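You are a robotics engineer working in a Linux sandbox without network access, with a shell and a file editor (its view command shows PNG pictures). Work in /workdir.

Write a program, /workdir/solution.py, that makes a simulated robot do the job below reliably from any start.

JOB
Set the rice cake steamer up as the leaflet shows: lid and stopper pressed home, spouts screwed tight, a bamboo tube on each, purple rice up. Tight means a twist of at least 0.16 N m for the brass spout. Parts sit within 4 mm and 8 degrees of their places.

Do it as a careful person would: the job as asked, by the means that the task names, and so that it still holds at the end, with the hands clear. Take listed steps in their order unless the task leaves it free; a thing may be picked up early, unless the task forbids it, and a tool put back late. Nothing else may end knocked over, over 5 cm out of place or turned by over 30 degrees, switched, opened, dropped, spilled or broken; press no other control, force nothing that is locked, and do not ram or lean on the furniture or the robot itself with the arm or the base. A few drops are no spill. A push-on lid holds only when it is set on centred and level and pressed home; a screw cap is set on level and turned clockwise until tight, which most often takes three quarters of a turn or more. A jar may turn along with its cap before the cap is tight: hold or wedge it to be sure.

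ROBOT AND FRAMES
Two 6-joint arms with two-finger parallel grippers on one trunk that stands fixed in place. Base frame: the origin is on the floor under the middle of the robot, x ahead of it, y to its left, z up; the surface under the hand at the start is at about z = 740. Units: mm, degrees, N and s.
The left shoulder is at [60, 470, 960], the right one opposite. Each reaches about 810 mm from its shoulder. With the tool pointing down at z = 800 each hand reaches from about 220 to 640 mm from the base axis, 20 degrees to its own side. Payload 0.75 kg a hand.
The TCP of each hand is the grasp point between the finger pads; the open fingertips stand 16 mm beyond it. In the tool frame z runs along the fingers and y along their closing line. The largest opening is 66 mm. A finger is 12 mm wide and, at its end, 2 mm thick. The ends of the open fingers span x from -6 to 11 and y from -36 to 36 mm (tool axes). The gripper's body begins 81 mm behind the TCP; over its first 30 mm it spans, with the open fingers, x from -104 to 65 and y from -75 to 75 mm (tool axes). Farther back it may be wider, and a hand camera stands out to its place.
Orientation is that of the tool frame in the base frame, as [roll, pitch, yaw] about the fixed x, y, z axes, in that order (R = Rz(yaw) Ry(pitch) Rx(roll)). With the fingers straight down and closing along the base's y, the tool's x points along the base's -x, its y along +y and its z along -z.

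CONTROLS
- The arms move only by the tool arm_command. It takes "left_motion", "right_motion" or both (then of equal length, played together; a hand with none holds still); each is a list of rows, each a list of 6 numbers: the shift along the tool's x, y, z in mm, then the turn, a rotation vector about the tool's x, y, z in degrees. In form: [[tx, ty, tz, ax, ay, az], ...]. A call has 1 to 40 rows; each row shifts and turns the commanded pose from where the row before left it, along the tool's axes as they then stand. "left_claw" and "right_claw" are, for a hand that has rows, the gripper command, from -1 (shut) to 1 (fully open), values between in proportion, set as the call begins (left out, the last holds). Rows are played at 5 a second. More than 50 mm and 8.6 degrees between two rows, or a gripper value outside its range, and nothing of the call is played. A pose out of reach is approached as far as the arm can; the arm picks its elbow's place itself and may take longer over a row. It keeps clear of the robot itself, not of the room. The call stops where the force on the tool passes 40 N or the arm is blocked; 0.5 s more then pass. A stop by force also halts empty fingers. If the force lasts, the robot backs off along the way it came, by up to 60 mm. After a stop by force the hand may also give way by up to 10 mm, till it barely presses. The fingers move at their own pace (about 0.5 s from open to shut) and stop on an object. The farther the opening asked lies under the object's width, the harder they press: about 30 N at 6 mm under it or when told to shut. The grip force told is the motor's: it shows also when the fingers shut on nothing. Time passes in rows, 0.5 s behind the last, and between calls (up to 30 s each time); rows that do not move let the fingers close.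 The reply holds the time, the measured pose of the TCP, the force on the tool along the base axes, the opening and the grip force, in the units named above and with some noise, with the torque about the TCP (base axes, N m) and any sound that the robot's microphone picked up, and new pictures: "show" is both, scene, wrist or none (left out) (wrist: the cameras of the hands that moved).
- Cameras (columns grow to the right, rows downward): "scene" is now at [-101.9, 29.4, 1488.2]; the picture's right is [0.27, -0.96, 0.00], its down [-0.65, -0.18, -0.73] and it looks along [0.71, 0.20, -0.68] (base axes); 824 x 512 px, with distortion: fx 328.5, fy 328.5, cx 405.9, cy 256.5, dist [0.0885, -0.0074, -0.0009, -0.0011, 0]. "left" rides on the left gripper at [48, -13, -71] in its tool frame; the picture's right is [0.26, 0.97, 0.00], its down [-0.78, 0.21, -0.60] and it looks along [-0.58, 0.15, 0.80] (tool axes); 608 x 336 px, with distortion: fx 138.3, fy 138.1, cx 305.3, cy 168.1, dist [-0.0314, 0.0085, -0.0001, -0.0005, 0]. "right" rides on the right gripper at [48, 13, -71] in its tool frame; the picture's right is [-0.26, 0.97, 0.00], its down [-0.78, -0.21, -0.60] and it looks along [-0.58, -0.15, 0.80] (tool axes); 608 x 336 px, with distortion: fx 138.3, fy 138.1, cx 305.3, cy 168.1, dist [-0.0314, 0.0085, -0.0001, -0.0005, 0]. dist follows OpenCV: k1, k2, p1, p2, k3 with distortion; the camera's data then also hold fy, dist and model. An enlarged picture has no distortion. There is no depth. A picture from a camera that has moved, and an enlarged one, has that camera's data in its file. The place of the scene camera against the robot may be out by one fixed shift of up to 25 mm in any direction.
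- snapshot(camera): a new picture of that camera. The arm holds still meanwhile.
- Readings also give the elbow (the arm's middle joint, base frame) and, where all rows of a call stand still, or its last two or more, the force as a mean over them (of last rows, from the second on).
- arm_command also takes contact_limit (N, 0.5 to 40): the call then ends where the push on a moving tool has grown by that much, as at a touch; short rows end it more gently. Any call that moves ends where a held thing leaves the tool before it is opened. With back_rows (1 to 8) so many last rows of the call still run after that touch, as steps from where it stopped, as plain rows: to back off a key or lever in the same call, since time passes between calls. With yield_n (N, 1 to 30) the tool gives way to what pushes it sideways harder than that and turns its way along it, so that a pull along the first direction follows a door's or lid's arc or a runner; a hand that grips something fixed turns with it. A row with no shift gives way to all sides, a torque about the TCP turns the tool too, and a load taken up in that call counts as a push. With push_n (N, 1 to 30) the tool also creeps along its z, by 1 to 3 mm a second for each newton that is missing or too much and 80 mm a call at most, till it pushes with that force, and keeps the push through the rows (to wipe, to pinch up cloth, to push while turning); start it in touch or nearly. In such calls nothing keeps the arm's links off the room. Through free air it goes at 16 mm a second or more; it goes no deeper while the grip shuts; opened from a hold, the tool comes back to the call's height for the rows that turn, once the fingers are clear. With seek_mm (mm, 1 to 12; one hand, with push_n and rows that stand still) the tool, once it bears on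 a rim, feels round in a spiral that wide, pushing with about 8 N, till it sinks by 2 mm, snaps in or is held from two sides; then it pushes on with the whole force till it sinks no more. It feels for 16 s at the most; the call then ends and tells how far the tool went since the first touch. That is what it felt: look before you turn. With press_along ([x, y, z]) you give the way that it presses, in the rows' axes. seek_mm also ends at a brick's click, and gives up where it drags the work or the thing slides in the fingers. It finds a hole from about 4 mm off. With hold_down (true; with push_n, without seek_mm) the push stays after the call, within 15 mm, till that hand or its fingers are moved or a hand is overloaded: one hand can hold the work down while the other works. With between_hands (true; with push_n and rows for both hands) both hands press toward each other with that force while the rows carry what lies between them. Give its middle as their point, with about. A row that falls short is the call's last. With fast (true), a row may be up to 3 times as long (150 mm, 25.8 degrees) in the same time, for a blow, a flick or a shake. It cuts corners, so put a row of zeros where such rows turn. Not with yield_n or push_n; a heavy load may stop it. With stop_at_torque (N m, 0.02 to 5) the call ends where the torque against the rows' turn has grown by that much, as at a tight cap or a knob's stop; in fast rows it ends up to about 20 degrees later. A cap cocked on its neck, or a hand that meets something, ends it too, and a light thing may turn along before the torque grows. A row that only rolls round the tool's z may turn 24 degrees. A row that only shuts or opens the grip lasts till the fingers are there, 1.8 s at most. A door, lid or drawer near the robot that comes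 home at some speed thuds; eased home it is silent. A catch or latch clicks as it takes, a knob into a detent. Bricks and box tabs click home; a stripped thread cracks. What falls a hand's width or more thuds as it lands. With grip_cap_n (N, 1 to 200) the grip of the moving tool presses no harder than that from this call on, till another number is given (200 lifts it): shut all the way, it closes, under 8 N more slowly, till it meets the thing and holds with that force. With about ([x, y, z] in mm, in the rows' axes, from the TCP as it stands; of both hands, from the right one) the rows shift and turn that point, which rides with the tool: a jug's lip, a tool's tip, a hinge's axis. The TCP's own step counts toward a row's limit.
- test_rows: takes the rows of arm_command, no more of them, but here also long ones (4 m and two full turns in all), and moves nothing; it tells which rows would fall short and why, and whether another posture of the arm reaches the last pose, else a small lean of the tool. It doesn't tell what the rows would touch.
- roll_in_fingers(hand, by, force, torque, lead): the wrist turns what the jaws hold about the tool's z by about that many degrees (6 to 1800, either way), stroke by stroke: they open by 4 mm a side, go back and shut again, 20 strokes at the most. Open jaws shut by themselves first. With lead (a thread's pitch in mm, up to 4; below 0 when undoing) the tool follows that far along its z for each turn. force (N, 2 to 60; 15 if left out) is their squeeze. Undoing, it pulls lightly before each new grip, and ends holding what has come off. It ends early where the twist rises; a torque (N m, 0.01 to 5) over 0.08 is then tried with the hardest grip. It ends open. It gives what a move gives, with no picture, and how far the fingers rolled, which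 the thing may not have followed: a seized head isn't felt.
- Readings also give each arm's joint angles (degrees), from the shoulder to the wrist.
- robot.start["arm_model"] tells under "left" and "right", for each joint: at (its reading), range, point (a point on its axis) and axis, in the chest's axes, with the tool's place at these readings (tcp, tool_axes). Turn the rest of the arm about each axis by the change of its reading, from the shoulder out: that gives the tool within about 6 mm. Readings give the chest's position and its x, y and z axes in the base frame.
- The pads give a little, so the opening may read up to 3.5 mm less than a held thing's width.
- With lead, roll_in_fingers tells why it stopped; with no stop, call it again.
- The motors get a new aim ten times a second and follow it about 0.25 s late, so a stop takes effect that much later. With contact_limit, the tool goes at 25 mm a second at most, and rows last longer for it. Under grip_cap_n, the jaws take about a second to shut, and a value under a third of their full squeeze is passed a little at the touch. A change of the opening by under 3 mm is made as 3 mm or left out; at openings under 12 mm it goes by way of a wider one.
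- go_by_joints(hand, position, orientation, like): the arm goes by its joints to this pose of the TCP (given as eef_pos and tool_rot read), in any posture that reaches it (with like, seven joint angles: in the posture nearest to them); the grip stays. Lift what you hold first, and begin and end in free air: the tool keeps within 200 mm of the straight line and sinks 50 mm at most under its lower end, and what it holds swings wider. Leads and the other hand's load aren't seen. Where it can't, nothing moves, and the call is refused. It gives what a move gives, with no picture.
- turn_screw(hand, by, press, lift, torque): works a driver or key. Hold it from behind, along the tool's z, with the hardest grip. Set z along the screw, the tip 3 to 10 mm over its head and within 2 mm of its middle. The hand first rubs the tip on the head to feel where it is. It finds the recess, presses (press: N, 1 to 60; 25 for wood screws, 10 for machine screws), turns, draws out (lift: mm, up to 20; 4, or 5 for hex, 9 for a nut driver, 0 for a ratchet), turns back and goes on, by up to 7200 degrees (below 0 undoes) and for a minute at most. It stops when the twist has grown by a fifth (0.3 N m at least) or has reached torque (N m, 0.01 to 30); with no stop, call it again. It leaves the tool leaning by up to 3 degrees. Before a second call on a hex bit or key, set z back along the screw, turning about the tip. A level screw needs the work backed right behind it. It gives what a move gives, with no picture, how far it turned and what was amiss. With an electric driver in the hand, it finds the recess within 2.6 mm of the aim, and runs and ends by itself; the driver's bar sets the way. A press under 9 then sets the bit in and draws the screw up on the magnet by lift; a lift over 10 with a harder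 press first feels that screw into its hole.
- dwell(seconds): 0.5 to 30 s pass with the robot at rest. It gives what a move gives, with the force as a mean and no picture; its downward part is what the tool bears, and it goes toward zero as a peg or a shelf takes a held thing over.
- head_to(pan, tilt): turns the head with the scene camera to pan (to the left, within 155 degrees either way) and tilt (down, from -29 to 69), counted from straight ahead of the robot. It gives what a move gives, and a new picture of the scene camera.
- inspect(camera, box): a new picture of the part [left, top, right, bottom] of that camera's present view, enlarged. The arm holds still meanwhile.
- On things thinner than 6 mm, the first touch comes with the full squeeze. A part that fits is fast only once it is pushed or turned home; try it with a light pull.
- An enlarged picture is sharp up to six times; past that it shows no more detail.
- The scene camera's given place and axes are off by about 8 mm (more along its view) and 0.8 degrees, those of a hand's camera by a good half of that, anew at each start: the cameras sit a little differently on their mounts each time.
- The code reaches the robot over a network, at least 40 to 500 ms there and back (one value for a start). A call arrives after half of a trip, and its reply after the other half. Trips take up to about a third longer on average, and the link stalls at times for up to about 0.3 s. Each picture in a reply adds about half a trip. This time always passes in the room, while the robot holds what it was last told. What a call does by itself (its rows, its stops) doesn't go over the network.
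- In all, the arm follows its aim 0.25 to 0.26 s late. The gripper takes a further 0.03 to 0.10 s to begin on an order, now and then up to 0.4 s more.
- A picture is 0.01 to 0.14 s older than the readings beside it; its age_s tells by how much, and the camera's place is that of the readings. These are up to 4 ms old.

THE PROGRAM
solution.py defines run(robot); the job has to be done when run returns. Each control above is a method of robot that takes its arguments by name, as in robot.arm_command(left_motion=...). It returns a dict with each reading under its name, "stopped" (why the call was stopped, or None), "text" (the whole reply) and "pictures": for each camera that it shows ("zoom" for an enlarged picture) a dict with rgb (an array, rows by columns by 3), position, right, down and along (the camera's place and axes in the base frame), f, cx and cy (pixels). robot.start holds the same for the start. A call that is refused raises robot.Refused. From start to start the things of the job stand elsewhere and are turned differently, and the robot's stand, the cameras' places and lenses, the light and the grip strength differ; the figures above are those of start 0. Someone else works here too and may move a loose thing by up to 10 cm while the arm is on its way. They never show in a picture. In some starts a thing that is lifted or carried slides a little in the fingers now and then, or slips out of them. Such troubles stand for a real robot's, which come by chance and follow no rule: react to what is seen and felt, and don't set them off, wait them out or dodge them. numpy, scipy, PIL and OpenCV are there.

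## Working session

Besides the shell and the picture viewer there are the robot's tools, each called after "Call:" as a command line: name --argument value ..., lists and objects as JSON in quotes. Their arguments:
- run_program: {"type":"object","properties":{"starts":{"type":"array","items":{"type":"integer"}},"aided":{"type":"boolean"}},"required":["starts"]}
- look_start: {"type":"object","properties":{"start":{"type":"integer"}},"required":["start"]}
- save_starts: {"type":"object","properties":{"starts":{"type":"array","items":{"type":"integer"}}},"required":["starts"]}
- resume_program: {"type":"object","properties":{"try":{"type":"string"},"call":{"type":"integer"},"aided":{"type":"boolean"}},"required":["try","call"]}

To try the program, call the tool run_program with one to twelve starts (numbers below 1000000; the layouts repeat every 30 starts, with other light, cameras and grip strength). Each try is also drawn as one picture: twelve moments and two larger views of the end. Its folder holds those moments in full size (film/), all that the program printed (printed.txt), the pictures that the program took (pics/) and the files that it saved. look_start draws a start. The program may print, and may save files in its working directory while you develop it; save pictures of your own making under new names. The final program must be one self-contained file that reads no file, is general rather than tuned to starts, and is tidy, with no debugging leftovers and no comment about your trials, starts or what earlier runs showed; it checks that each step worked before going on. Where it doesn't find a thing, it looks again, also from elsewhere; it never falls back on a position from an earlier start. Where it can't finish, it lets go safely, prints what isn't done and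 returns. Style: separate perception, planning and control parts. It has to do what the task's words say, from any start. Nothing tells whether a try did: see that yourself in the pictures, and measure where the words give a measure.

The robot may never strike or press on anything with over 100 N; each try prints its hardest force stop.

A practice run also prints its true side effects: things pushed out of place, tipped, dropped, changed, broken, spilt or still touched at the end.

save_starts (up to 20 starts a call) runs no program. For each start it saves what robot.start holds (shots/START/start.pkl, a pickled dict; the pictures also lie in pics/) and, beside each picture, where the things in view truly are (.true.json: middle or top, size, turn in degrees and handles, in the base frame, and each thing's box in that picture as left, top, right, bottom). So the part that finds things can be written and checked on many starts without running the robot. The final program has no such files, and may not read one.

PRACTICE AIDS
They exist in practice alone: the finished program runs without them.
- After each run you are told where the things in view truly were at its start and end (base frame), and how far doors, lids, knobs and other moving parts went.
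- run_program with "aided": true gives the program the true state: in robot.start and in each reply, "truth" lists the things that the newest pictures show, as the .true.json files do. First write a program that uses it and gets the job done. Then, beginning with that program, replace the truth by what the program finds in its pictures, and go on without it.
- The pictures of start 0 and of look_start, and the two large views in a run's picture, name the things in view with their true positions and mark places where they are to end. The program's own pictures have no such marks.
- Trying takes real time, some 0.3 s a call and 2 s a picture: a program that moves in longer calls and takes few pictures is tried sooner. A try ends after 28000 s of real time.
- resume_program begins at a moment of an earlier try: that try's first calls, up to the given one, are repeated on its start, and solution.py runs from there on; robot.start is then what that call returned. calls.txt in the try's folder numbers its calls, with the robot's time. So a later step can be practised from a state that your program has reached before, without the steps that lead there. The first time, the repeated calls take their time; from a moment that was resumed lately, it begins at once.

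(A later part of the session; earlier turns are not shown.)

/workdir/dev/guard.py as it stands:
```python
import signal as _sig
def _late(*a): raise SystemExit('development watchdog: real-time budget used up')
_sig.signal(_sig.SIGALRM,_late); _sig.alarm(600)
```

View /workdir/viz/m.png

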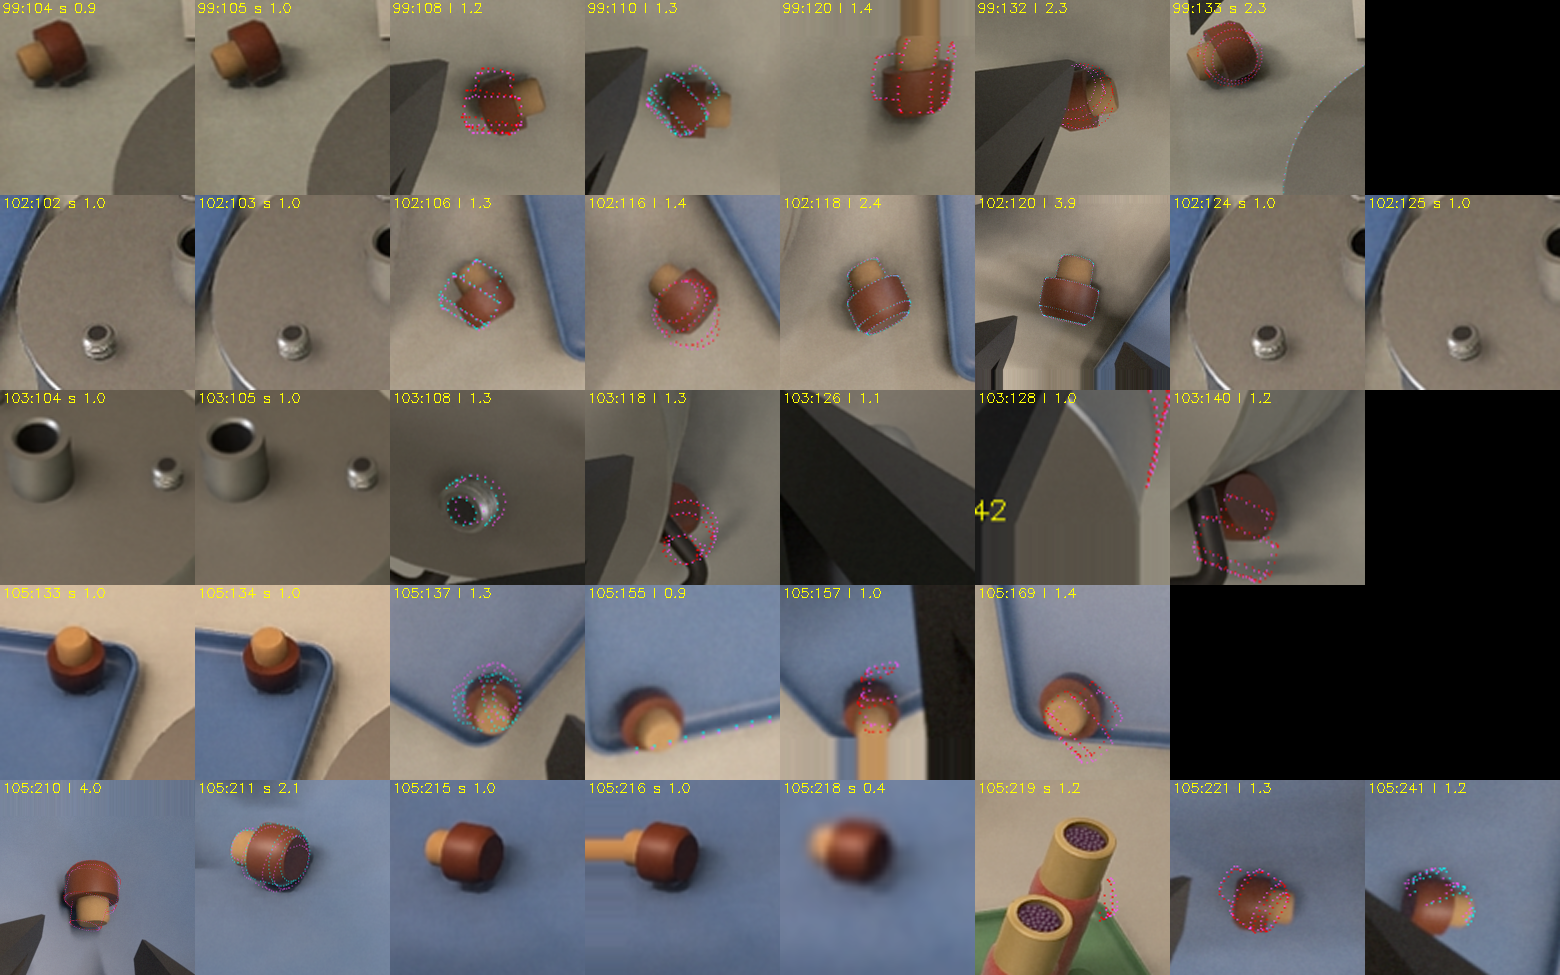

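```bash
cd /workdir; ls; wc -l src/*.py; cat dev/build.sh
```

```text
__pycache__
dev
keep
pics
runs
shots
solution.py
src
src_bak027
src_bak029
start0
viz
   112 src/10_geometry.py
   334 src/20_models.py
   210 src/30_belief.py
   187 src/32_edges.py
   181 src/36_world.py
   217 src/38_survey.py
   363 src/40_planning.py
   183 src/50_control.py
   322 src/55_skills.py
   227 src/60_job.py
  2336 total
#!/bin/bash
# build.sh [dev files...]: with arguments, a development build with watchdog and logging
cd /workdir
if [ $# -eq 0 ]; then cat src/*.py > solution.py; else cat dev/guard.py src/*.py dev/tools.py $(for f in "$@"; do echo dev/$f; done) > solution.py; fi
python3 -m py_compile solution.py && echo built
```

```bash
cd /workdir; cat src/20_models.py
```

```text
# ===================================================================== robot model

SIDES = {"left": 1.0, "right": -1.0}
UPPER_ARM, FOREARM, HAND = np.array([60.0, 0.0, 300.0]), 300.0, 199.8
JOINT_AXES = (2, 1, 1, 2, 1, 2)
# Working ranges. The elbow and the wrist stay bent, away from their singular postures.
JOINT_RANGE = np.array([[-120, 120], [-70, 68], [26, 155], [-170, 170], [14, 122], [-173, 173]], float)
FULL_GAP = 66.0


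def opposite(side):
    return "left" if side == "right" else "right"


def shoulder(side):
    return np.array([60.0, 470.0 * SIDES[side], 960.0])


def joint_frames(side, q):
    """The frames of the six joints, and last that of the tool."""
    q = np.asarray(q, float)
    links = [shift(*shoulder(side)), shift(), shift(*UPPER_ARM), shift(z=FOREARM), shift(), shift()]
    frames, T = [], np.eye(4)
    for j, link in enumerate(links):
        T = T @ link @ turn(JOINT_AXES[j], q[..., j])
        frames.append(T)
    return frames + [T @ shift(z=HAND)]


def tool_pose(side, q):
    return joint_frames(side, q)[-1]


def solve_joints(side, T):
    """Joint angles for a tool pose; out of reach, the elbow comes out straight."""
    wrist = T[..., :3, 3] - HAND * T[..., :3, 2] - shoulder(side)
    upper, knee = norm(UPPER_ARM), np.arctan2(UPPER_ARM[0], UPPER_ARM[2])
    bend = np.arccos(np.clip((norm(wrist) ** 2 - upper ** 2 - FOREARM ** 2) / (2 * upper * FOREARM), -1, 1))
    q0 = bearing(wrist)
    q1 = np.degrees(np.arctan2(norm(wrist[..., :2]), wrist[..., 2]) - knee
                    - np.arctan2(FOREARM * np.sin(bend), upper + FOREARM * np.cos(bend)))
    q2 = np.degrees(bend + knee)
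    M = ry(-q1 - q2) @ rz(-q0) @ T
    return np.stack([q0, q1, q2, bearing(M[..., :3, 2]), lean(M), bearing(M[..., 2, :3] * [-1, 1, 1])], -1)


def joint_room(q):
    """Degrees left to the nearest end of a joint's working range."""
    return np.minimum(q - JOINT_RANGE[:, 0], JOINT_RANGE[:, 1] - q).min(-1)


def joint_torques(frames, point, force):
    """What each joint has to give (N m) for a force (N) at a point."""
    return np.array([np.cross(point - T[:3, 3], force) @ T[:3, axis] / 1000
                     for T, axis in zip(frames, JOINT_AXES)])


def gravity_torques(side, q):
    frames = joint_frames(side, q)
    links = [(1, 0.7 * UPPER_ARM, 0.8), (2, [0, 0, 165], 0.75), (5, [-10, 0, 75], 0.8)]
    return sum(joint_torques(frames, apply(frames[j], [centre])[0], -9.81 * mass * UP) * (np.arange(6) <= j)
               for j, centre, mass in links)


def finger_corners(gap, sign):
    """Corners of one finger in the tool frame."""
    sections = [(16, -2.5, 9, 2.5), (-45, -23, 26, 28), (-81, -20, 30, 30)]
    return np.array([[x, sign * (gap / 2 + y), z]
                     for z, x0, x1, thick in sections for x in (x0, x1) for y in (0, thick)])


def finger_edges(gap):
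    """The fingers' edges that stand out in the hand's own camera."""
    edges = []
    for sign in (1, -1):
        y = gap / 2
        back, front, outer = [-1.6, y + 0.12, 16], [8.3, y + 0.12, 16], [8.3, y + 2.02, 16]
        edges += [np.array(edge) * [1, sign, 1] for edge in
                  ([back, [-23.4, y + 6.3, -45]], [back, front], [outer, [16.63, y + 19.58, -24.6]])]
    return np.array(edges)


def palm_balls(side):
    """Balls (x, y, z, radius) in the tool frame that cover the gripper's body and cameras."""
    rail = [[x, y, -95, 18] for x in (-16, 16) for y in (-60, -36, -12, 12, 36, 60)]
    motor = [[0, 0, z, 38] for z in (-130, -165, -200)]
    spare_camera = [[-80, 0, -103, 29], [-78, 0, -125, 27], [-50, 0, -128, 16]]
    camera = [[55, -14 * SIDES[side], -78, 14], [40, -11 * SIDES[side], -92, 9]]
    return np.array(rail + motor + spare_camera + camera, float)


def finger_balls(gap):
    rows = [(14, (-3, 2.5, 8), 2), (7, (-2.5, 3, 9), 3.2), (-2, (-3.5, 10), 4.6), (-13, (-5.5, 11), 6.8),
            (-27, (-8, 12), 10), (-45, (-11, 13), 14), (-66, (-4, 16), 15)]
    return np.array([[x, sign * (gap / 2 + r), z, r] for z, xs, r in rows for x in xs for sign in (1, -1)])


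def limb_balls(frames):
    """Centres of balls along the upper arm and the forearm, and their radii."""
    upper = apply(frames[1], [[0, 0, z] for z in (0, 75, 150, 225, 290)])
    lower = apply(frames[2], [[0, 0, z] for z in (0, 50, 100, 150, 200, 250)])
    return np.concatenate([upper, lower], -2), np.array([55, 40, 40, 40, 45, 50, 40, 32, 32, 42, 46.0])


# ==================================================================== thing models

TABLE = 740.0


class Lathe:
    """A solid of revolution: its profile (radius, height) and the circles that show as edges."""

    def __init__(self, profile, rings=(), at=(0, 0)):
        self.at, self.rings = np.array([*at, 0.0]), rings
        profile = np.array(profile, float)
        self.bands = [(*a, *b) for a, b in zip(profile[:-1], profile[1:]) if b[1] > a[1]]

    def outline(self, eye, step):
        """Points on the edges seen from the eye, and the edges' directions there."""
        eye, pieces = eye - self.at, [np.zeros((0, 6))]
        for r, z in self.rings:
            a = np.linspace(0, 2 * np.pi, int(np.clip(2 * np.pi * r / step, 12, 160)), endpoint=False)
            pieces.append(np.c_[r * np.cos(a), r * np.sin(a), z + 0 * a, -np.sin(a), np.cos(a), 0 * a])
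        for r0, z0, r1, z1 in self.bands:
            count = int(min(np.hypot(r1 - r0, z1 - z0) / step, 40))
            cosine = (r0 + (r1 - r0) * (eye[2] - z0) / (z1 - z0)) / (norm(eye[:2]) + 1e-9)
            if count == 0 or abs(cosine) > 0.98:
                continue
            for a in bearing(eye) + np.degrees(np.arccos(cosine)) * np.array([1, -1]):
                pieces.append(line_points(*apply(rz(a), [[r0, 0, z0], [r1, 0, z1]]), count))
        return np.vstack(pieces) + [*self.at, 0, 0, 0]

    def hides(self, points, eye, grow):
        p, d = points - self.at, eye - points
        d[:, 2] += 1e-6 * (np.abs(d[:, 2]) < 1e-7)
        hidden = np.zeros(len(p), bool)
        for r0, z0, r1, z1 in self.bands:
            ta, tb = (z0 - p[:, 2]) / d[:, 2], (z1 - p[:, 2]) / d[:, 2]
            first, last = np.maximum(np.minimum(ta, tb), 0.7 / norm(d)), np.minimum(np.maximum(ta, tb), 1)
            slope = (r1 - r0) / (z1 - z0)
            r, dr = r0 + grow + slope * (p[:, 2] - z0), slope * d[:, 2]
            a = (d[:, :2] ** 2).sum(1) - dr ** 2
            b = (p[:, :2] * d[:, :2]).sum(1) - r * dr
            c = (p[:, :2] ** 2).sum(1) - r ** 2
            nearest = np.clip(-b / np.where(np.abs(a) < 1e-9, 1e-9, a), first, last)
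            hidden |= (first < last) & (np.min([t * (a * t + 2 * b) + c for t in (first, last, nearest)], 0) < 0)
        return hidden

    def distance(self, points):
        radius, z = norm(points[..., :2] - self.at[:2]), points[..., 2]
        return np.min([box_distance(radius - max(r0, r1), np.maximum(z0 - z, z - z1))
                       for r0, z0, r1, z1 in self.bands], 0)

    def balls(self):
        out = []
        for r0, z0, r1, z1 in self.bands:
            r = max(r0, r1)
            size = min(r, max((z1 - z0) / 2, 3), 20)
            around = apply(rz(np.linspace(0, 360, int(2 + 6 * (r - size) / max(size, 7)))[1:]), [[r - size, 0, 0]])
            heights = np.linspace(min(z0 + size, z1), max(z1 - size, z0), 1 + int((z1 - z0) / size / 1.2))
            out += [[*(p[0] + self.at + z * UP), size] for p in around for z in heights]
        return out


class Rod:
    """A round bar between two points; with no radius, a bare edge."""

    def __init__(self, a, b, radius=0.0):
        self.a, self.b, self.radius = np.array(a, float), np.array(b, float), radius

    def outline(self, eye, step):
        count = int(np.clip(norm(self.b - self.a) / step, 3, 30))
        aside = self.radius * unit(np.cross(self.b - self.a, eye - self.a))
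        return np.vstack([line_points(self.a + s * aside, self.b + s * aside, count)
                          for s in ((1, -1) if self.radius else (0,))])

    def hides(self, points, eye, grow):
        return np.zeros(len(points), bool)

    def distance(self, points):
        d = self.b - self.a
        along = np.clip((points - self.a) @ d / (d @ d), 0, 1)
        return norm(points - self.a - along[..., None] * d) - self.radius

    def balls(self):
        return [[*p, self.radius] for p in np.linspace(self.a, self.b, 4)]


class Block:
    """A box along the axes of its thing."""

    def __init__(self, low, high):
        self.low, self.high = np.array(low, float), np.array(high, float)

    def outline(self, eye, step):
        return np.zeros((0, 6))

    def hides(self, points, eye, grow):
        return np.zeros(len(points), bool)

    def distance(self, points):
        return box_distance(*np.moveaxis(np.maximum(self.low - points, points - self.high), -1, 0))


class TrayWall(Block):
    """One wall of a tray; its edge against the table is the top or, seen from outside, the foot."""

    def __init__(self, outward, reach, half_length):
        self.frame, self.reach, self.half_length = rz(outward), reach, half_length
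        corners = apply(self.frame, [[reach - 6, -half_length, 0], [reach, half_length, 14]])
        super().__init__(corners.min(0), corners.max(0))

    def outline(self, eye, step):
        z = 2 if eye @ self.frame[:3, 0] > self.reach + 20 else 14
        ends = apply(self.frame, [[self.reach, s * (self.half_length - 20), z] for s in (1, -1)])
        return line_points(*ends, int(np.clip(self.half_length / step, 6, 40)))


class Board:
    """A board that leans back along x on a stand; the middle of its lower edge is the origin."""

    def __init__(self, width, length, tilt, depth):
        self.frame, self.half_width, self.length, self.depth = ry(tilt), width / 2, length, depth

    def outline(self, eye, step):
        w, h = self.half_width, self.length
        ends = apply(self.frame, [[0, -w, 0], [0, w, 0], [0, w, h], [0, -w, h], [0, -w, 0]])
        return np.vstack([line_points(a, b, 25) for a, b in zip(ends, ends[1:])])

    def hides(self, points, eye, grow):
        return apply(inv(self.frame), points)[:, 0] > 5 + np.maximum(np.abs(points[:, 1]) - self.half_width, 0) * 9

    def distance(self, points):
        local = apply(inv(self.frame), points)
        return box_distance(np.maximum(-local[..., 0], points[..., 0] - self.depth),
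                            np.abs(local[..., 1]) - self.half_width, local[..., 2] - self.length)


def line_points(a, b, count):
    t = (np.arange(count)[:, None] + 0.5) / count
    return np.c_[a + t * (b - a), np.tile(unit(b - a), (count, 1))]


def box_distance(*overshoots):
    over = np.array(overshoots)
    return np.sqrt((np.maximum(over, 0) ** 2).sum(0)) + np.minimum(over.max(0), 0)


class Kind:
    """A kind of thing. Its origin is the middle of its foot when it stands upright.

    paints names its colours, and probes are points that show one of them from any side;
    turns are the headings that look different; lying is the lean of its axis and the
    height of its middle when it lies on its side; pitch is the step of a search; and
    good_fit is the share of its outline that must meet edges for it to count as seen."""

    def __init__(self, name, height, radius, pieces, paints=(), probes=(), turns=(0,), lying=None,
                 pitch=3.0, good_fit=0.42):
        self.name, self.height, self.radius, self.pieces = name, height, radius, pieces
        self.paints, self.probes, self.turns, self.lying = paints, probes, turns, lying
        self.pitch, self.good_fit, self.size = pitch, good_fit, np.hypot(height / 2, radius)

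    def resting(self, headings, tilt, level):
        """Poses with the middle at a level over the origin."""
        return shift(z=level) @ rz(headings) @ ry(tilt) @ shift(z=-self.height / 2)

    def rests(self):
        """The ways in which it may rest on a level floor."""
        if self.lying is None:
            return rz(self.turns)
        return np.vstack([rz(self.turns), self.resting([0], 180, self.height / 2),
                          self.resting(np.arange(0, 360, 15), *self.lying)])

    def distance(self, points):
        return np.min([piece.distance(points) for piece in self.pieces], 0)

    def balls(self):
        return np.array([ball for piece in self.pieces for ball in piece.balls()])


def boiler_handles():
    path = [(76, 25.5, 86), (105, 18.5, 86), (105, -18.5, 86), (76, -25.5, 86)]
    return [Rod(*apply(rz(a), path[i:i + 2]), 4.0) for a in (0, 180) for i in range(3)]


def tray_pieces():
    walls = [TrayWall(90 * i, *sizes) for i, sizes in enumerate([(120, 135), (135, 120)] * 2)]
    return walls + [Block((-120, -135, 0), (120, 135, TRAY_FLOOR))]


def on_axis(*heights):
    return np.outer(heights, UP)


TRAY_FLOOR = 4.0
TRAY_PROBES = np.array(combinations([-105, -50, 50, 105], [-120, -60, 60, 120], [TRAY_FLOOR])).T
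LID_TOP, LID_SEAT, STUD_TOP = 12.0, 96.0, 22.4
STUDS = [55.2 * rz(90 + a)[:2, 0] for a in (0, 120, 240)]
PEGS = [(x, 60) for x in (-70, 0, 70)]
NUT_TOP, CORK_PLUG = 12.0, 12.0

BOILER = Kind("boiler", 105, 78, [
    Lathe([(75, 0), (78.3, 3), (78.3, 105.5)], [(78.3, 105.5), (75.8, 105.5), (76.4, 0), (79.2, 30), (79.2, 63.5)]),
    *boiler_handles()], turns=np.arange(0, 180, 30), pitch=6)
LID = Kind("lid", 40, 81, [
    Lathe([(73, 0), (73, 9.5), (81, 9.5), (81, 12), (13.7, 12), (13.7, 40)],
          [(81, 12), (81, 9.5), (13.7, 12), (13.7, 40), (9, 39.5)]),
    *[Lathe([(6.6, 12), (6.6, 20.5), (5, 22.4)], [(3.8, 22.4), (6.6, 12)], at) for at in STUDS]],
    turns=np.arange(0, 120, 4), pitch=6)
CORK = Kind("stopper", 29, 14, [
    Lathe([(8, 0), (9.2, 12), (13.6, 12), (14, 14), (14, 25), (11, 29)], [(11, 29), (14, 25), (13.6, 12), (8, 0)])],
    ["cork"], on_axis(10, 14, 18, 22, 26), lying=(62, 13.6))
SPOUT = Kind("spout", 40, 15, [
    Lathe([(15, 0), (15, 12), (10.6, 12), (10.6, 31.5), (7.6, 40)],
          [(15, 0), (15, 12), (10.6, 12), (7.6, 40), (5.6, 40)])],
    ["brass", "gleam"], on_axis(2, 8, 14, 20, 26, 32), lying=(102, 13), good_fit=0.53)
TUBE = Kind("tube", 150, 18.3, [
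    Lathe([(16.5, 0), (16.5, 42), (18.3, 43), (18.3, 116.5), (16.5, 117.5), (16.5, 150)],
          [(16.5, 0), (18.3, 42), (16.5, 117.5), (16.5, 150), (12, 150)])],
    ["sleeve", "bamboo", "rice"], on_axis(*range(3, 150, 16)), lying=(90, 18.3), pitch=4)
BLUE_TRAY = Kind("blue tray", 14, 180, tray_pieces(), ["blue"], TRAY_PROBES, np.arange(-180, 0, 5), pitch=8)
GREEN_TRAY = Kind("green tray", 22, 180, tray_pieces() + [Lathe([(10.5, 4), (10.5, 22)], at=at) for at in PEGS],
                  ["green"], TRAY_PROBES, np.arange(-180, 0, 5), pitch=8)
LEAFLET = Kind("leaflet", 260, 290, [Board(420, 300, 30, 195)], turns=np.arange(-21, 22, 3), pitch=9)
FLAT, SMALL = (BLUE_TRAY, GREEN_TRAY), (TUBE, SPOUT, CORK)

# Colours as the logarithms of red over green and green over blue, and their spreads.
PAINTS = {"cork": (0.62, 0.26, 0.13, 0.11), "sleeve": (0.78, 0.0, 0.2, 0.12), "bamboo": (0.14, 0.52, 0.1, 0.16),
          "rice": (0.39, -0.53, 0.2, 0.2), "brass": (0.18, 1.6, 0.17, 0.45), "gleam": (0.25, 1.0, 0.15, 0.2),
          "plug": (0.3, 0.42, 0.1, 0.13), "blue": (-0.28, -0.4, 0.13, 0.15), "green": (-0.39, 0.3, 0.14, 0.15)}

# Things that look much the same when turned over about some height: that height, and the colours of foot and top.
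ENDS = {TUBE: (79.8, "bamboo", "rice"), CORK: (20.5, "plug", "cork")}
```

```bash
cd /workdir; cat src/30_belief.py src/32_edges.py
```

```text
# ====================================================================== perception
# Every pose (things, cameras, the arms' true postures) is a frame in one tree, and
# one Kalman filter holds the errors of them all. Each picture in which known edges
# are found therefore corrects the things and the robot's calibration alike.

class Belief:
    def __init__(self):
        self.cov, self.owners = np.zeros((0, 0)), []

    def add(self, owner, sigma):
        first = len(self.cov)
        self.cov = np.pad(self.cov, (0, len(sigma)))
        index = slice(first, len(self.cov))
        self.cov[index, index] = np.diag(np.square(sigma))
        self.owners.append(owner)
        return index

    def fade(self, index, keep, cov):
        """Keeps a share of what is known about some errors and adds new doubt."""
        self.cov[index, :] *= keep
        self.cov[:, index] *= keep
        self.cov[index, index] += cov

    def update(self, G, noise, information, pull):
        """Takes in a measurement of G @ errors + noise, given in information form."""
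        spread = G @ self.cov @ G.T + noise
        gain = self.cov @ G.T @ inv(np.eye(len(G)) + information @ spread)
        self.cov -= gain @ information @ G @ self.cov
        self.cov = (self.cov + self.cov.T) / 2
        step = gain @ pull
        for owner in self.owners:
            owner.correct(step[owner.index])


class Frame:
    """A pose relative to a parent frame, with doubt along and about its own axes."""

    def __init__(self, belief, T, sigma, parent=None):
        self.belief, self.T, self.parent = belief, T, parent
        self.index = belief.add(self, sigma)

    @property
    def pose(self):
        return self.T if self.parent is None else self.parent.pose @ self.T

    def correct(self, step):
        self.T = self.T @ from_step(step)

    def jacobian(self):
        """How each error of the belief moves this frame."""
        J = np.zeros((6, len(self.belief.cov))) if self.parent is None else self.parent.jacobian()
        J[:, self.index] += adjoint(self.pose)
        return J


class Posture:
    """Where the joints truly put the hand: the readings, plus offsets and sag under gravity."""

    def __init__(self, belief, side):
        self.belief, self.side, self.q = belief, side, np.zeros(6)
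        self.errors = np.zeros(15)      # place of the shoulder, joint offsets, sag per N m
        self.index = belief.add(self, [4, 4, 4, 1.5, 1.5, 1.5, 3, 3, 4, 0, 0.1, 0.2, 0.8, 0.8, 0.8])

    def deviation(self, q):
        return self.errors[3:9] + self.errors[9:] * gravity_torques(self.side, q)

    @property
    def base(self):
        return shift(*self.errors[:3])

    @property
    def pose(self):
        return self.base @ tool_pose(self.side, self.q + self.deviation(self.q))

    def correct(self, step):
        self.errors = self.errors + step

    def jacobian(self):
        frames = joint_frames(self.side, self.q + self.deviation(self.q))
        joints = np.array([adjoint(self.base @ T)[:, 3 + axis] for T, axis in zip(frames, JOINT_AXES)]).T
        J = np.zeros((6, len(self.belief.cov)))
        J[:, self.index] = np.c_[np.eye(6, 3), joints, joints * gravity_torques(self.side, self.q)]
        return J


class Hand:
    """What is known of one arm and its gripper."""
    SLACK = np.array([0.6, 0.6, 0.6, 0.15, 0.15, 0.2])      # what no calibration explains

    def __init__(self, belief, side, start):
        self.belief, self.side, self.gap, self.held = belief, side, FULL_GAP, None
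        self.posture = Posture(belief, side)
        self.tool = Frame(belief, np.eye(4), self.SLACK, self.posture)
        mount = inv(read_pose(start, side)) @ camera_pose(start["pictures"][side])
        mount[:3, 3] = [48, -12.7 * SIDES[side], -70.8]
        self.camera = Frame(belief, mount, [5, 4, 6.5, 0.4, 0.4, 0.4], self.tool)
        self.fingers = Thing(belief, None, np.eye(4), np.zeros(6), self.tool)
        self.note(read_pose(start, side), FULL_GAP)

    @property
    def pose(self):
        return self.tool.pose

    @property
    def joints(self):
        """The true joint angles."""
        return self.posture.q + self.posture.deviation(self.posture.q)

    def note(self, reading, gap):
        q = solve_joints(self.side, reading)
        keep = np.exp(-norm(q - self.posture.q) / 30)
        self.belief.fade(self.tool.index, keep, np.diag((1 - keep ** 2) * self.SLACK ** 2))
        self.tool.T = from_step(keep * to_step(self.tool.T))
        self.posture.q, self.gap = q, gap
        self.fingers.kind = Kind("fingers", 0, 30, [Rod(*edge) for edge in finger_edges(gap)])

    def joints_for(self, T):
        """True joint angles that bring the tool to a pose."""
        return solve_joints(self.side, inv(self.posture.base) @ T @ inv(self.tool.T))

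    def pose_at(self, joints):
        return self.posture.base @ tool_pose(self.side, joints) @ self.tool.T

    def balls(self, joints, gap=None, limbs=True):
        """Centres and radii of balls that cover the arm, with the fingers if a gap is given."""
        local = palm_balls(self.side) if gap is None else np.vstack([palm_balls(self.side), finger_balls(gap)])
        frames = [self.posture.base @ T for T in joint_frames(self.side, joints)]
        centres, radii = apply(frames[-1] @ self.tool.T, local[:, :3]), local[:, 3]
        if not limbs:
            return centres, radii
        limb_centres, limb_radii = limb_balls(frames)
        return np.concatenate([centres, limb_centres], -2), np.r_[radii, limb_radii]

    def hides(self, points, eye, grow=1.0):
        centres, radii = self.balls(self.joints)
        d, c = (eye - points)[:, None], centres - points[:, None]
        along = np.clip((c * d).sum(-1) / (d * d).sum(-1), 0, 1)
        hidden = ((norm(c - along[..., None] * d) < radii + grow) & (norm(centres - eye) > radii + 20)).any(1)
        local, eye = apply(inv(self.pose), points), apply(inv(self.pose), [eye])[0]
        for sign in (1, -1):
            faces = ConvexHull(finger_corners(self.gap, sign)).equations
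            outside, rate = local @ faces[:, :3].T + faces[:, 3] - grow, (eye - local) @ faces[:, :3].T
            t = -outside / np.where(np.abs(rate) < 1e-9, 1e-9, rate)
            hidden |= np.where(rate < 0, t, 0).max(1) < np.where(rate < 0, 1, t).min(1)
        return hidden


class Thing(Frame):
    def __init__(self, belief, kind, T, sigma, parent=None):
        super().__init__(belief, T, sigma, parent)
        self.kind, self.fitted, self.lost, self.guessed = kind, False, False, False
        self.rest = T       # the pose from which it was last taken

    @property
    def chain(self):
        """The thing and those that it rides on."""
        return [self] + (self.parent.chain if isinstance(self.parent, Thing) else [])

    @property
    def middle(self):
        return apply(self.pose, [[0, 0, self.kind.height / 2]])[0]

    @property
    def upright(self):
        return lean(self.pose) < 20

    def doubt(self, sigma, axes, keep=1.0):
        """Adds doubt along and about other axes, turning about the origin of those."""
        A = adjoint(inv(self.pose) @ axes)
        self.belief.fade(self.index, keep, A @ np.diag(np.square(sigma)) @ A.T)

    def put(self, T, sigma, axes=None):
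        """Forgets the old pose. The new one is doubted along the base axes unless others are given."""
        self.parent, self.T = None, T
        self.doubt(sigma, shift(*self.middle) if axes is None else axes, keep=0.0)

    def turn_over(self):
        """Swaps its ends in the belief."""
        flip = shift(z=2 * ENDS[self.kind][0]) @ rx(180)
        self.T, self.rest = self.T @ flip, self.rest @ flip
        self.doubt([5, 5, 5, 4, 4, 4], shift(*self.middle), keep=0.0)

    def attach(self, parent):
        """From now on the thing rides with another frame, or with none."""
        pose, before = self.pose, self.jacobian()
        self.parent, self.T = parent, pose if parent is None else inv(parent.pose) @ pose
        change = np.eye(len(self.belief.cov))
        change[self.index] += adjoint(inv(pose)) @ (before - self.jacobian())
        self.belief.cov = change @ self.belief.cov @ change.T

    def hides(self, points, eye, grow=1.0):
        local = apply(inv(self.pose), np.vstack([points, eye]))
        return np.any([piece.hides(local[:-1], local[-1], grow) for piece in self.kind.pieces], 0)

    def distance(self, points):
        return self.kind.distance(apply(inv(self.pose), points))


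def read_pose(reply, side):
    roll, pitch, yaw = reply[side + "_tool_rot"]
    return shift(*reply[side + "_eef_pos"]) @ rz(yaw) @ ry(pitch) @ rx(roll)


def camera_pose(picture):
    T = shift(*picture["position"])
    U, _, V = np.linalg.svd(np.array([picture[axis] for axis in ("right", "down", "along")], float).T)
    T[:3, :3] = U @ V
    return T


class View:
    """A picture together with the frame of its camera."""
    DIRECTIONS, WHITE = 8, np.float32([0.07, 0.13])

    def __init__(self, picture, frame):
        self.frame, self.rgb, self.chroma, self.maps = frame, picture["rgb"], None, (None, None)
        self.size = np.array(self.rgb.shape[1::-1])
        self.focus = np.array([picture["f"], picture.get("fy", picture["f"])])
        self.centre, self.distortion = np.array([picture["cx"], picture["cy"]]), picture.get("dist")
        self.tones = cv2.GaussianBlur(np.log(self.rgb.astype(np.float32) + 12), (0, 0), 0.9)

    @property
    def eye(self):
        return self.frame.pose[:3, 3]

    def lens(self, points):
        n = points[..., :2] / np.maximum(points[..., 2:], 1e-3)
        if self.distortion is not None:
            k1, k2, p1, p2, k3 = self.distortion
            x, y = n[..., 0], n[..., 1]
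            r2 = np.minimum(x * x + y * y, 9)
            gain = 1 + r2 * (k1 + r2 * (k2 + r2 * k3))
            n = np.stack([x * gain + 2 * p1 * x * y + p2 * (r2 + 2 * x * x),
                          y * gain + p1 * (r2 + 2 * y * y) + 2 * p2 * x * y], -1)
        return n * self.focus + self.centre

    def project(self, points):
        return self.lens(apply(inv(self.frame.pose), points))

    def shows(self, pixels, border=3):
        return np.all((pixels > border) & (pixels < self.size - 1 - border), -1)

    def at(self, image, points):
        """Values of an image where some points show; zero outside the picture."""
        seen = apply(inv(self.frame.pose), points)
        pixels = self.lens(seen)
        index = np.clip(np.round(pixels), 0, self.size - 1).astype(int)
        return image[index[..., 1], index[..., 0]] * (self.shows(pixels, 0) & (seen[..., 2] > 10))

    def paint(self, names):
        """How well each pixel has one of some colours, from 0 to 1."""
        if self.chroma is None:
            tones = np.log(cv2.GaussianBlur(self.rgb, (0, 0), 1.0).astype(np.float32) + 4)
            self.chroma = tones[..., :2] - tones[..., 1:]
            greys = self.chroma[(norm(self.chroma - self.WHITE) < 0.2) & (tones[..., 1] > 4)]
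            self.chroma -= np.median(np.vstack([greys, self.WHITE]), 0)
        misses = [((self.chroma - paint[:2]) / paint[2:]) ** 2 for paint in np.float32([PAINTS[n] for n in names])]
        return np.exp(-0.5 * np.min([miss[..., 0] + miss[..., 1] for miss in misses], 0))

    def edges(self, pixels, normals, reach):
        """The strongest edges along each normal: their offsets in pixels, and weights from 0 to 1."""
        steps = np.arange(-reach - 1.5, reach + 1.6, 0.5)
        line = pixels[:, None] + steps[:, None] * normals[:, None]
        tones = sum(cv2.remap(self.tones, (line + k * normals[:, None, ::-1] * [1, -1]).astype(np.float32), None,
                              cv2.INTER_CUBIC, borderMode=cv2.BORDER_REPLICATE) for k in (-1.5, 0, 1.5)) / 3
        slope = norm(tones[:, 2:] - tones[:, :-2])
        before, at, after = slope[:, :-2], slope[:, 1:-1], slope[:, 2:]
        peaks = np.where((at > before) & (at >= after), at, 0)
        offsets = steps[2:-2] + 0.25 * (before - after) / np.minimum(before - 2 * at + after, -1e-9)
        best = np.argsort(-peaks, 1)[:, :4]
        peaks, offsets = np.take_along_axis(peaks, best, 1), np.take_along_axis(offsets, best, 1)
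        return np.where(peaks > 0, offsets, 0), peaks ** 2 / (peaks ** 2 + 0.07 ** 2)

    def edge_maps(self, blur):
        """For each direction of the normal, how clearly an edge runs near each pixel."""
        level = round(np.log(blur) / np.log(1.4))
        if self.maps[0] != level:
            tones = cv2.GaussianBlur(self.tones, (0, 0), 0.8)
            gx, gy = (cv2.Sobel(tones, -1, *order) / 8 for order in ((1, 0), (0, 1)))
            xx, xy, yy = (np.einsum("ijk,ijk->ij", a, b) for a, b in ((gx, gx), (gx, gy), (gy, gy)))
            strength, size = (xx + yy) / (xx + yy + 0.04 ** 2), 2 * np.hypot(2 * xy, xx - yy) + 1e-12
            blur, wide, maps = 1.4 ** level, int(7 * 1.4 ** level + 7) | 1, []
            for angle in np.linspace(0, 2 * np.pi, self.DIRECTIONS, endpoint=False, dtype=np.float32):
                agreement = 0.5 + ((xx - yy) * np.cos(angle) + 2 * xy * np.sin(angle)) / size
                near = cv2.GaussianBlur(strength * agreement * agreement * agreement, (0, 0), blur)
                maps.append(near - 0.6 * cv2.blur(cv2.blur(near, (wide, wide)), (wide, wide)))
            self.maps = level, np.array(maps)
        return self.maps[1]

    def edge_support(self, maps, pixels, normals):
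        """Mean of the edge maps along outlines; pixels may hold many outlines."""
        which = np.round(bearing(normals) / 180 * self.DIRECTIONS).astype(int) % self.DIRECTIONS
        at = np.clip(np.round(pixels), 0, self.size - 1).astype(int)
        return (maps[which, at[..., 1], at[..., 0]] * self.shows(pixels, 1)).mean(-1)


class Outline:
    """The edges of a kind of thing at some pose, as far as a view can show them."""

    def __init__(self, view, kind, T, blockers=(), spacing=4):
        eye = apply(inv(T), [view.eye])[0]
        edge = np.vstack([piece.outline(eye, spacing * norm(eye) / view.focus[0]) for piece in kind.pieces])
        edge = edge[~np.any([piece.hides(edge[:, :3], eye, -0.05) for piece in kind.pieces], 0)]
        whole, seen = len(edge), apply(inv(view.frame.pose) @ T, edge[:, :3])
        edge = edge[view.shows(view.lens(seen)) & (seen[:, 2] > 10)]
        for blocker in blockers:
            edge = edge[~blocker.hides(apply(T, edge[:, :3]), view.eye)]
        self.view, self.points, self.directions = view, edge[:, :3], edge[:, 3:]
        self.share = len(edge) / max(whole, 1)

    def __len__(self):
        return len(self.points)

    def at(self, T):
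        """Pixels, normals, and how the pixels follow a small step of the thing."""
        seen = inv(self.view.frame.pose) @ T
        pixels = self.view.lens(apply(seen, self.points))
        by_shift = np.stack([self.view.lens(apply(seen, self.points + 0.05 * axis)) - pixels
                             for axis in np.eye(3)], -1) / 0.05
        by_turn = np.radians(np.cross(self.points[:, None], by_shift))
        along = unit(np.einsum("nij,nj->ni", by_shift, self.directions))
        return pixels, along[:, ::-1] * [-1, 1], np.concatenate([by_shift, by_turn], -1)


class Match:
    """Fits the outlines of some things to a view, within their joint doubt."""
    SEARCH_SIZE = 5000

    def __init__(self, view, kinds, poses, spread, blockers):
        self.view, self.kinds, self.poses, self.spread, self.blockers = view, kinds, poses, spread, blockers
        self.precision = inv(spread + 1e-6 * np.eye(len(spread)))
        self.steps = np.zeros(len(spread))
        self.trace()
        scale = self.search()
        for scale in np.geomspace(scale, 0.8, 4):
            self.trace()
            self.refine(scale)
        self.refine(0.8)

    def pose(self, i):
        return self.poses[i] @ from_step(self.steps[6 * i:6 * i + 6])

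    def trace(self):
        self.outlines = [Outline(self.view, kind, self.pose(i), self.blockers[i])
                         for i, kind in enumerate(self.kinds)]

    def linearise(self):
        parts = [outline.at(self.pose(i)) for i, outline in enumerate(self.outlines)]
        owner = np.repeat(np.arange(len(parts)), [len(outline) for outline in self.outlines])
        pixels, normals, own = (np.concatenate(column) for column in zip(*parts))
        flow = np.zeros((len(owner), 2, len(parts), 6))
        flow[np.arange(len(owner)), :, owner] = own
        return pixels, normals, flow.reshape(len(owner), 2, len(self.steps)), owner

    def search(self):
        """Tries a grid over the ways in which the doubt moves the outlines most; gives the error left."""
        pixels, normals, flow, _ = self.linearise()
        if len(pixels) < 10:
            return 1.0
        some = np.linspace(0, len(pixels) - 1, min(len(pixels), 200)).astype(int)
        pixels, normals, flow = pixels[some], normals[some], flow[some]
        root = np.linalg.cholesky(self.spread + 1e-6 * np.eye(len(self.spread)))
        _, sizes, modes = np.linalg.svd(np.einsum("ni,nij->nj", normals, flow) @ root / np.sqrt(len(pixels)), False)
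        if sizes[0] < 1.5:
            return 2.0
        for pitch in np.geomspace(1.2, 40, 40):
            halves = np.round(3 * sizes / pitch - 0.3).astype(int)[:6]
            if np.prod(2 * halves + 1) <= self.SEARCH_SIZE:
                break
        draws = np.array(combinations(*[np.arange(-h, h + 1) * pitch / (s + 1e-9) for h, s in zip(halves, sizes)])).T
        steps = draws @ modes[:len(halves)] @ root.T
        support = self.view.edge_support(self.view.edge_maps(0.8 * pitch),
                                         pixels + np.einsum("nij,kj->kni", flow, steps), normals)
        self.steps = steps[np.argmax(support - 0.012 * support.max() * (draws ** 2).sum(1))]
        return max(2.0, 1.2 * pitch)

    def refine(self, scale):
        pixels, normals, flow, owner = self.linearise()
        count = len(self.kinds)
        self.information, self.pull = np.zeros((6 * count, 6 * count)), np.zeros(6 * count)
        self.scores = np.zeros(count)
        if len(pixels) == 0:
            return
        offsets, weights = self.view.edges(pixels, normals, int(2.5 * scale + 1))
        J = np.einsum("ni,nij->nj", normals, flow)
        offsets, steps = offsets + (J @ self.steps)[:, None], self.steps
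        for _ in range(8):
            near = weights * np.exp(-0.5 * ((offsets - (J @ steps)[:, None]) / scale) ** 2)
            trust = 1 / (near.sum(1) + 0.15) / (4 * scale ** 2)
            self.information = J.T @ (J * (trust * near.sum(1))[:, None])
            self.pull = J.T @ (trust * (near * offsets).sum(1))
            steps = np.linalg.solve(self.information + self.precision, self.pull)
        self.steps = steps
        hits = (weights * np.exp(-0.5 * (offsets - (J @ steps)[:, None]) ** 2)).max(1)
        self.scores = np.bincount(owner, hits, count) / np.maximum(np.bincount(owner, None, count), 1)
```

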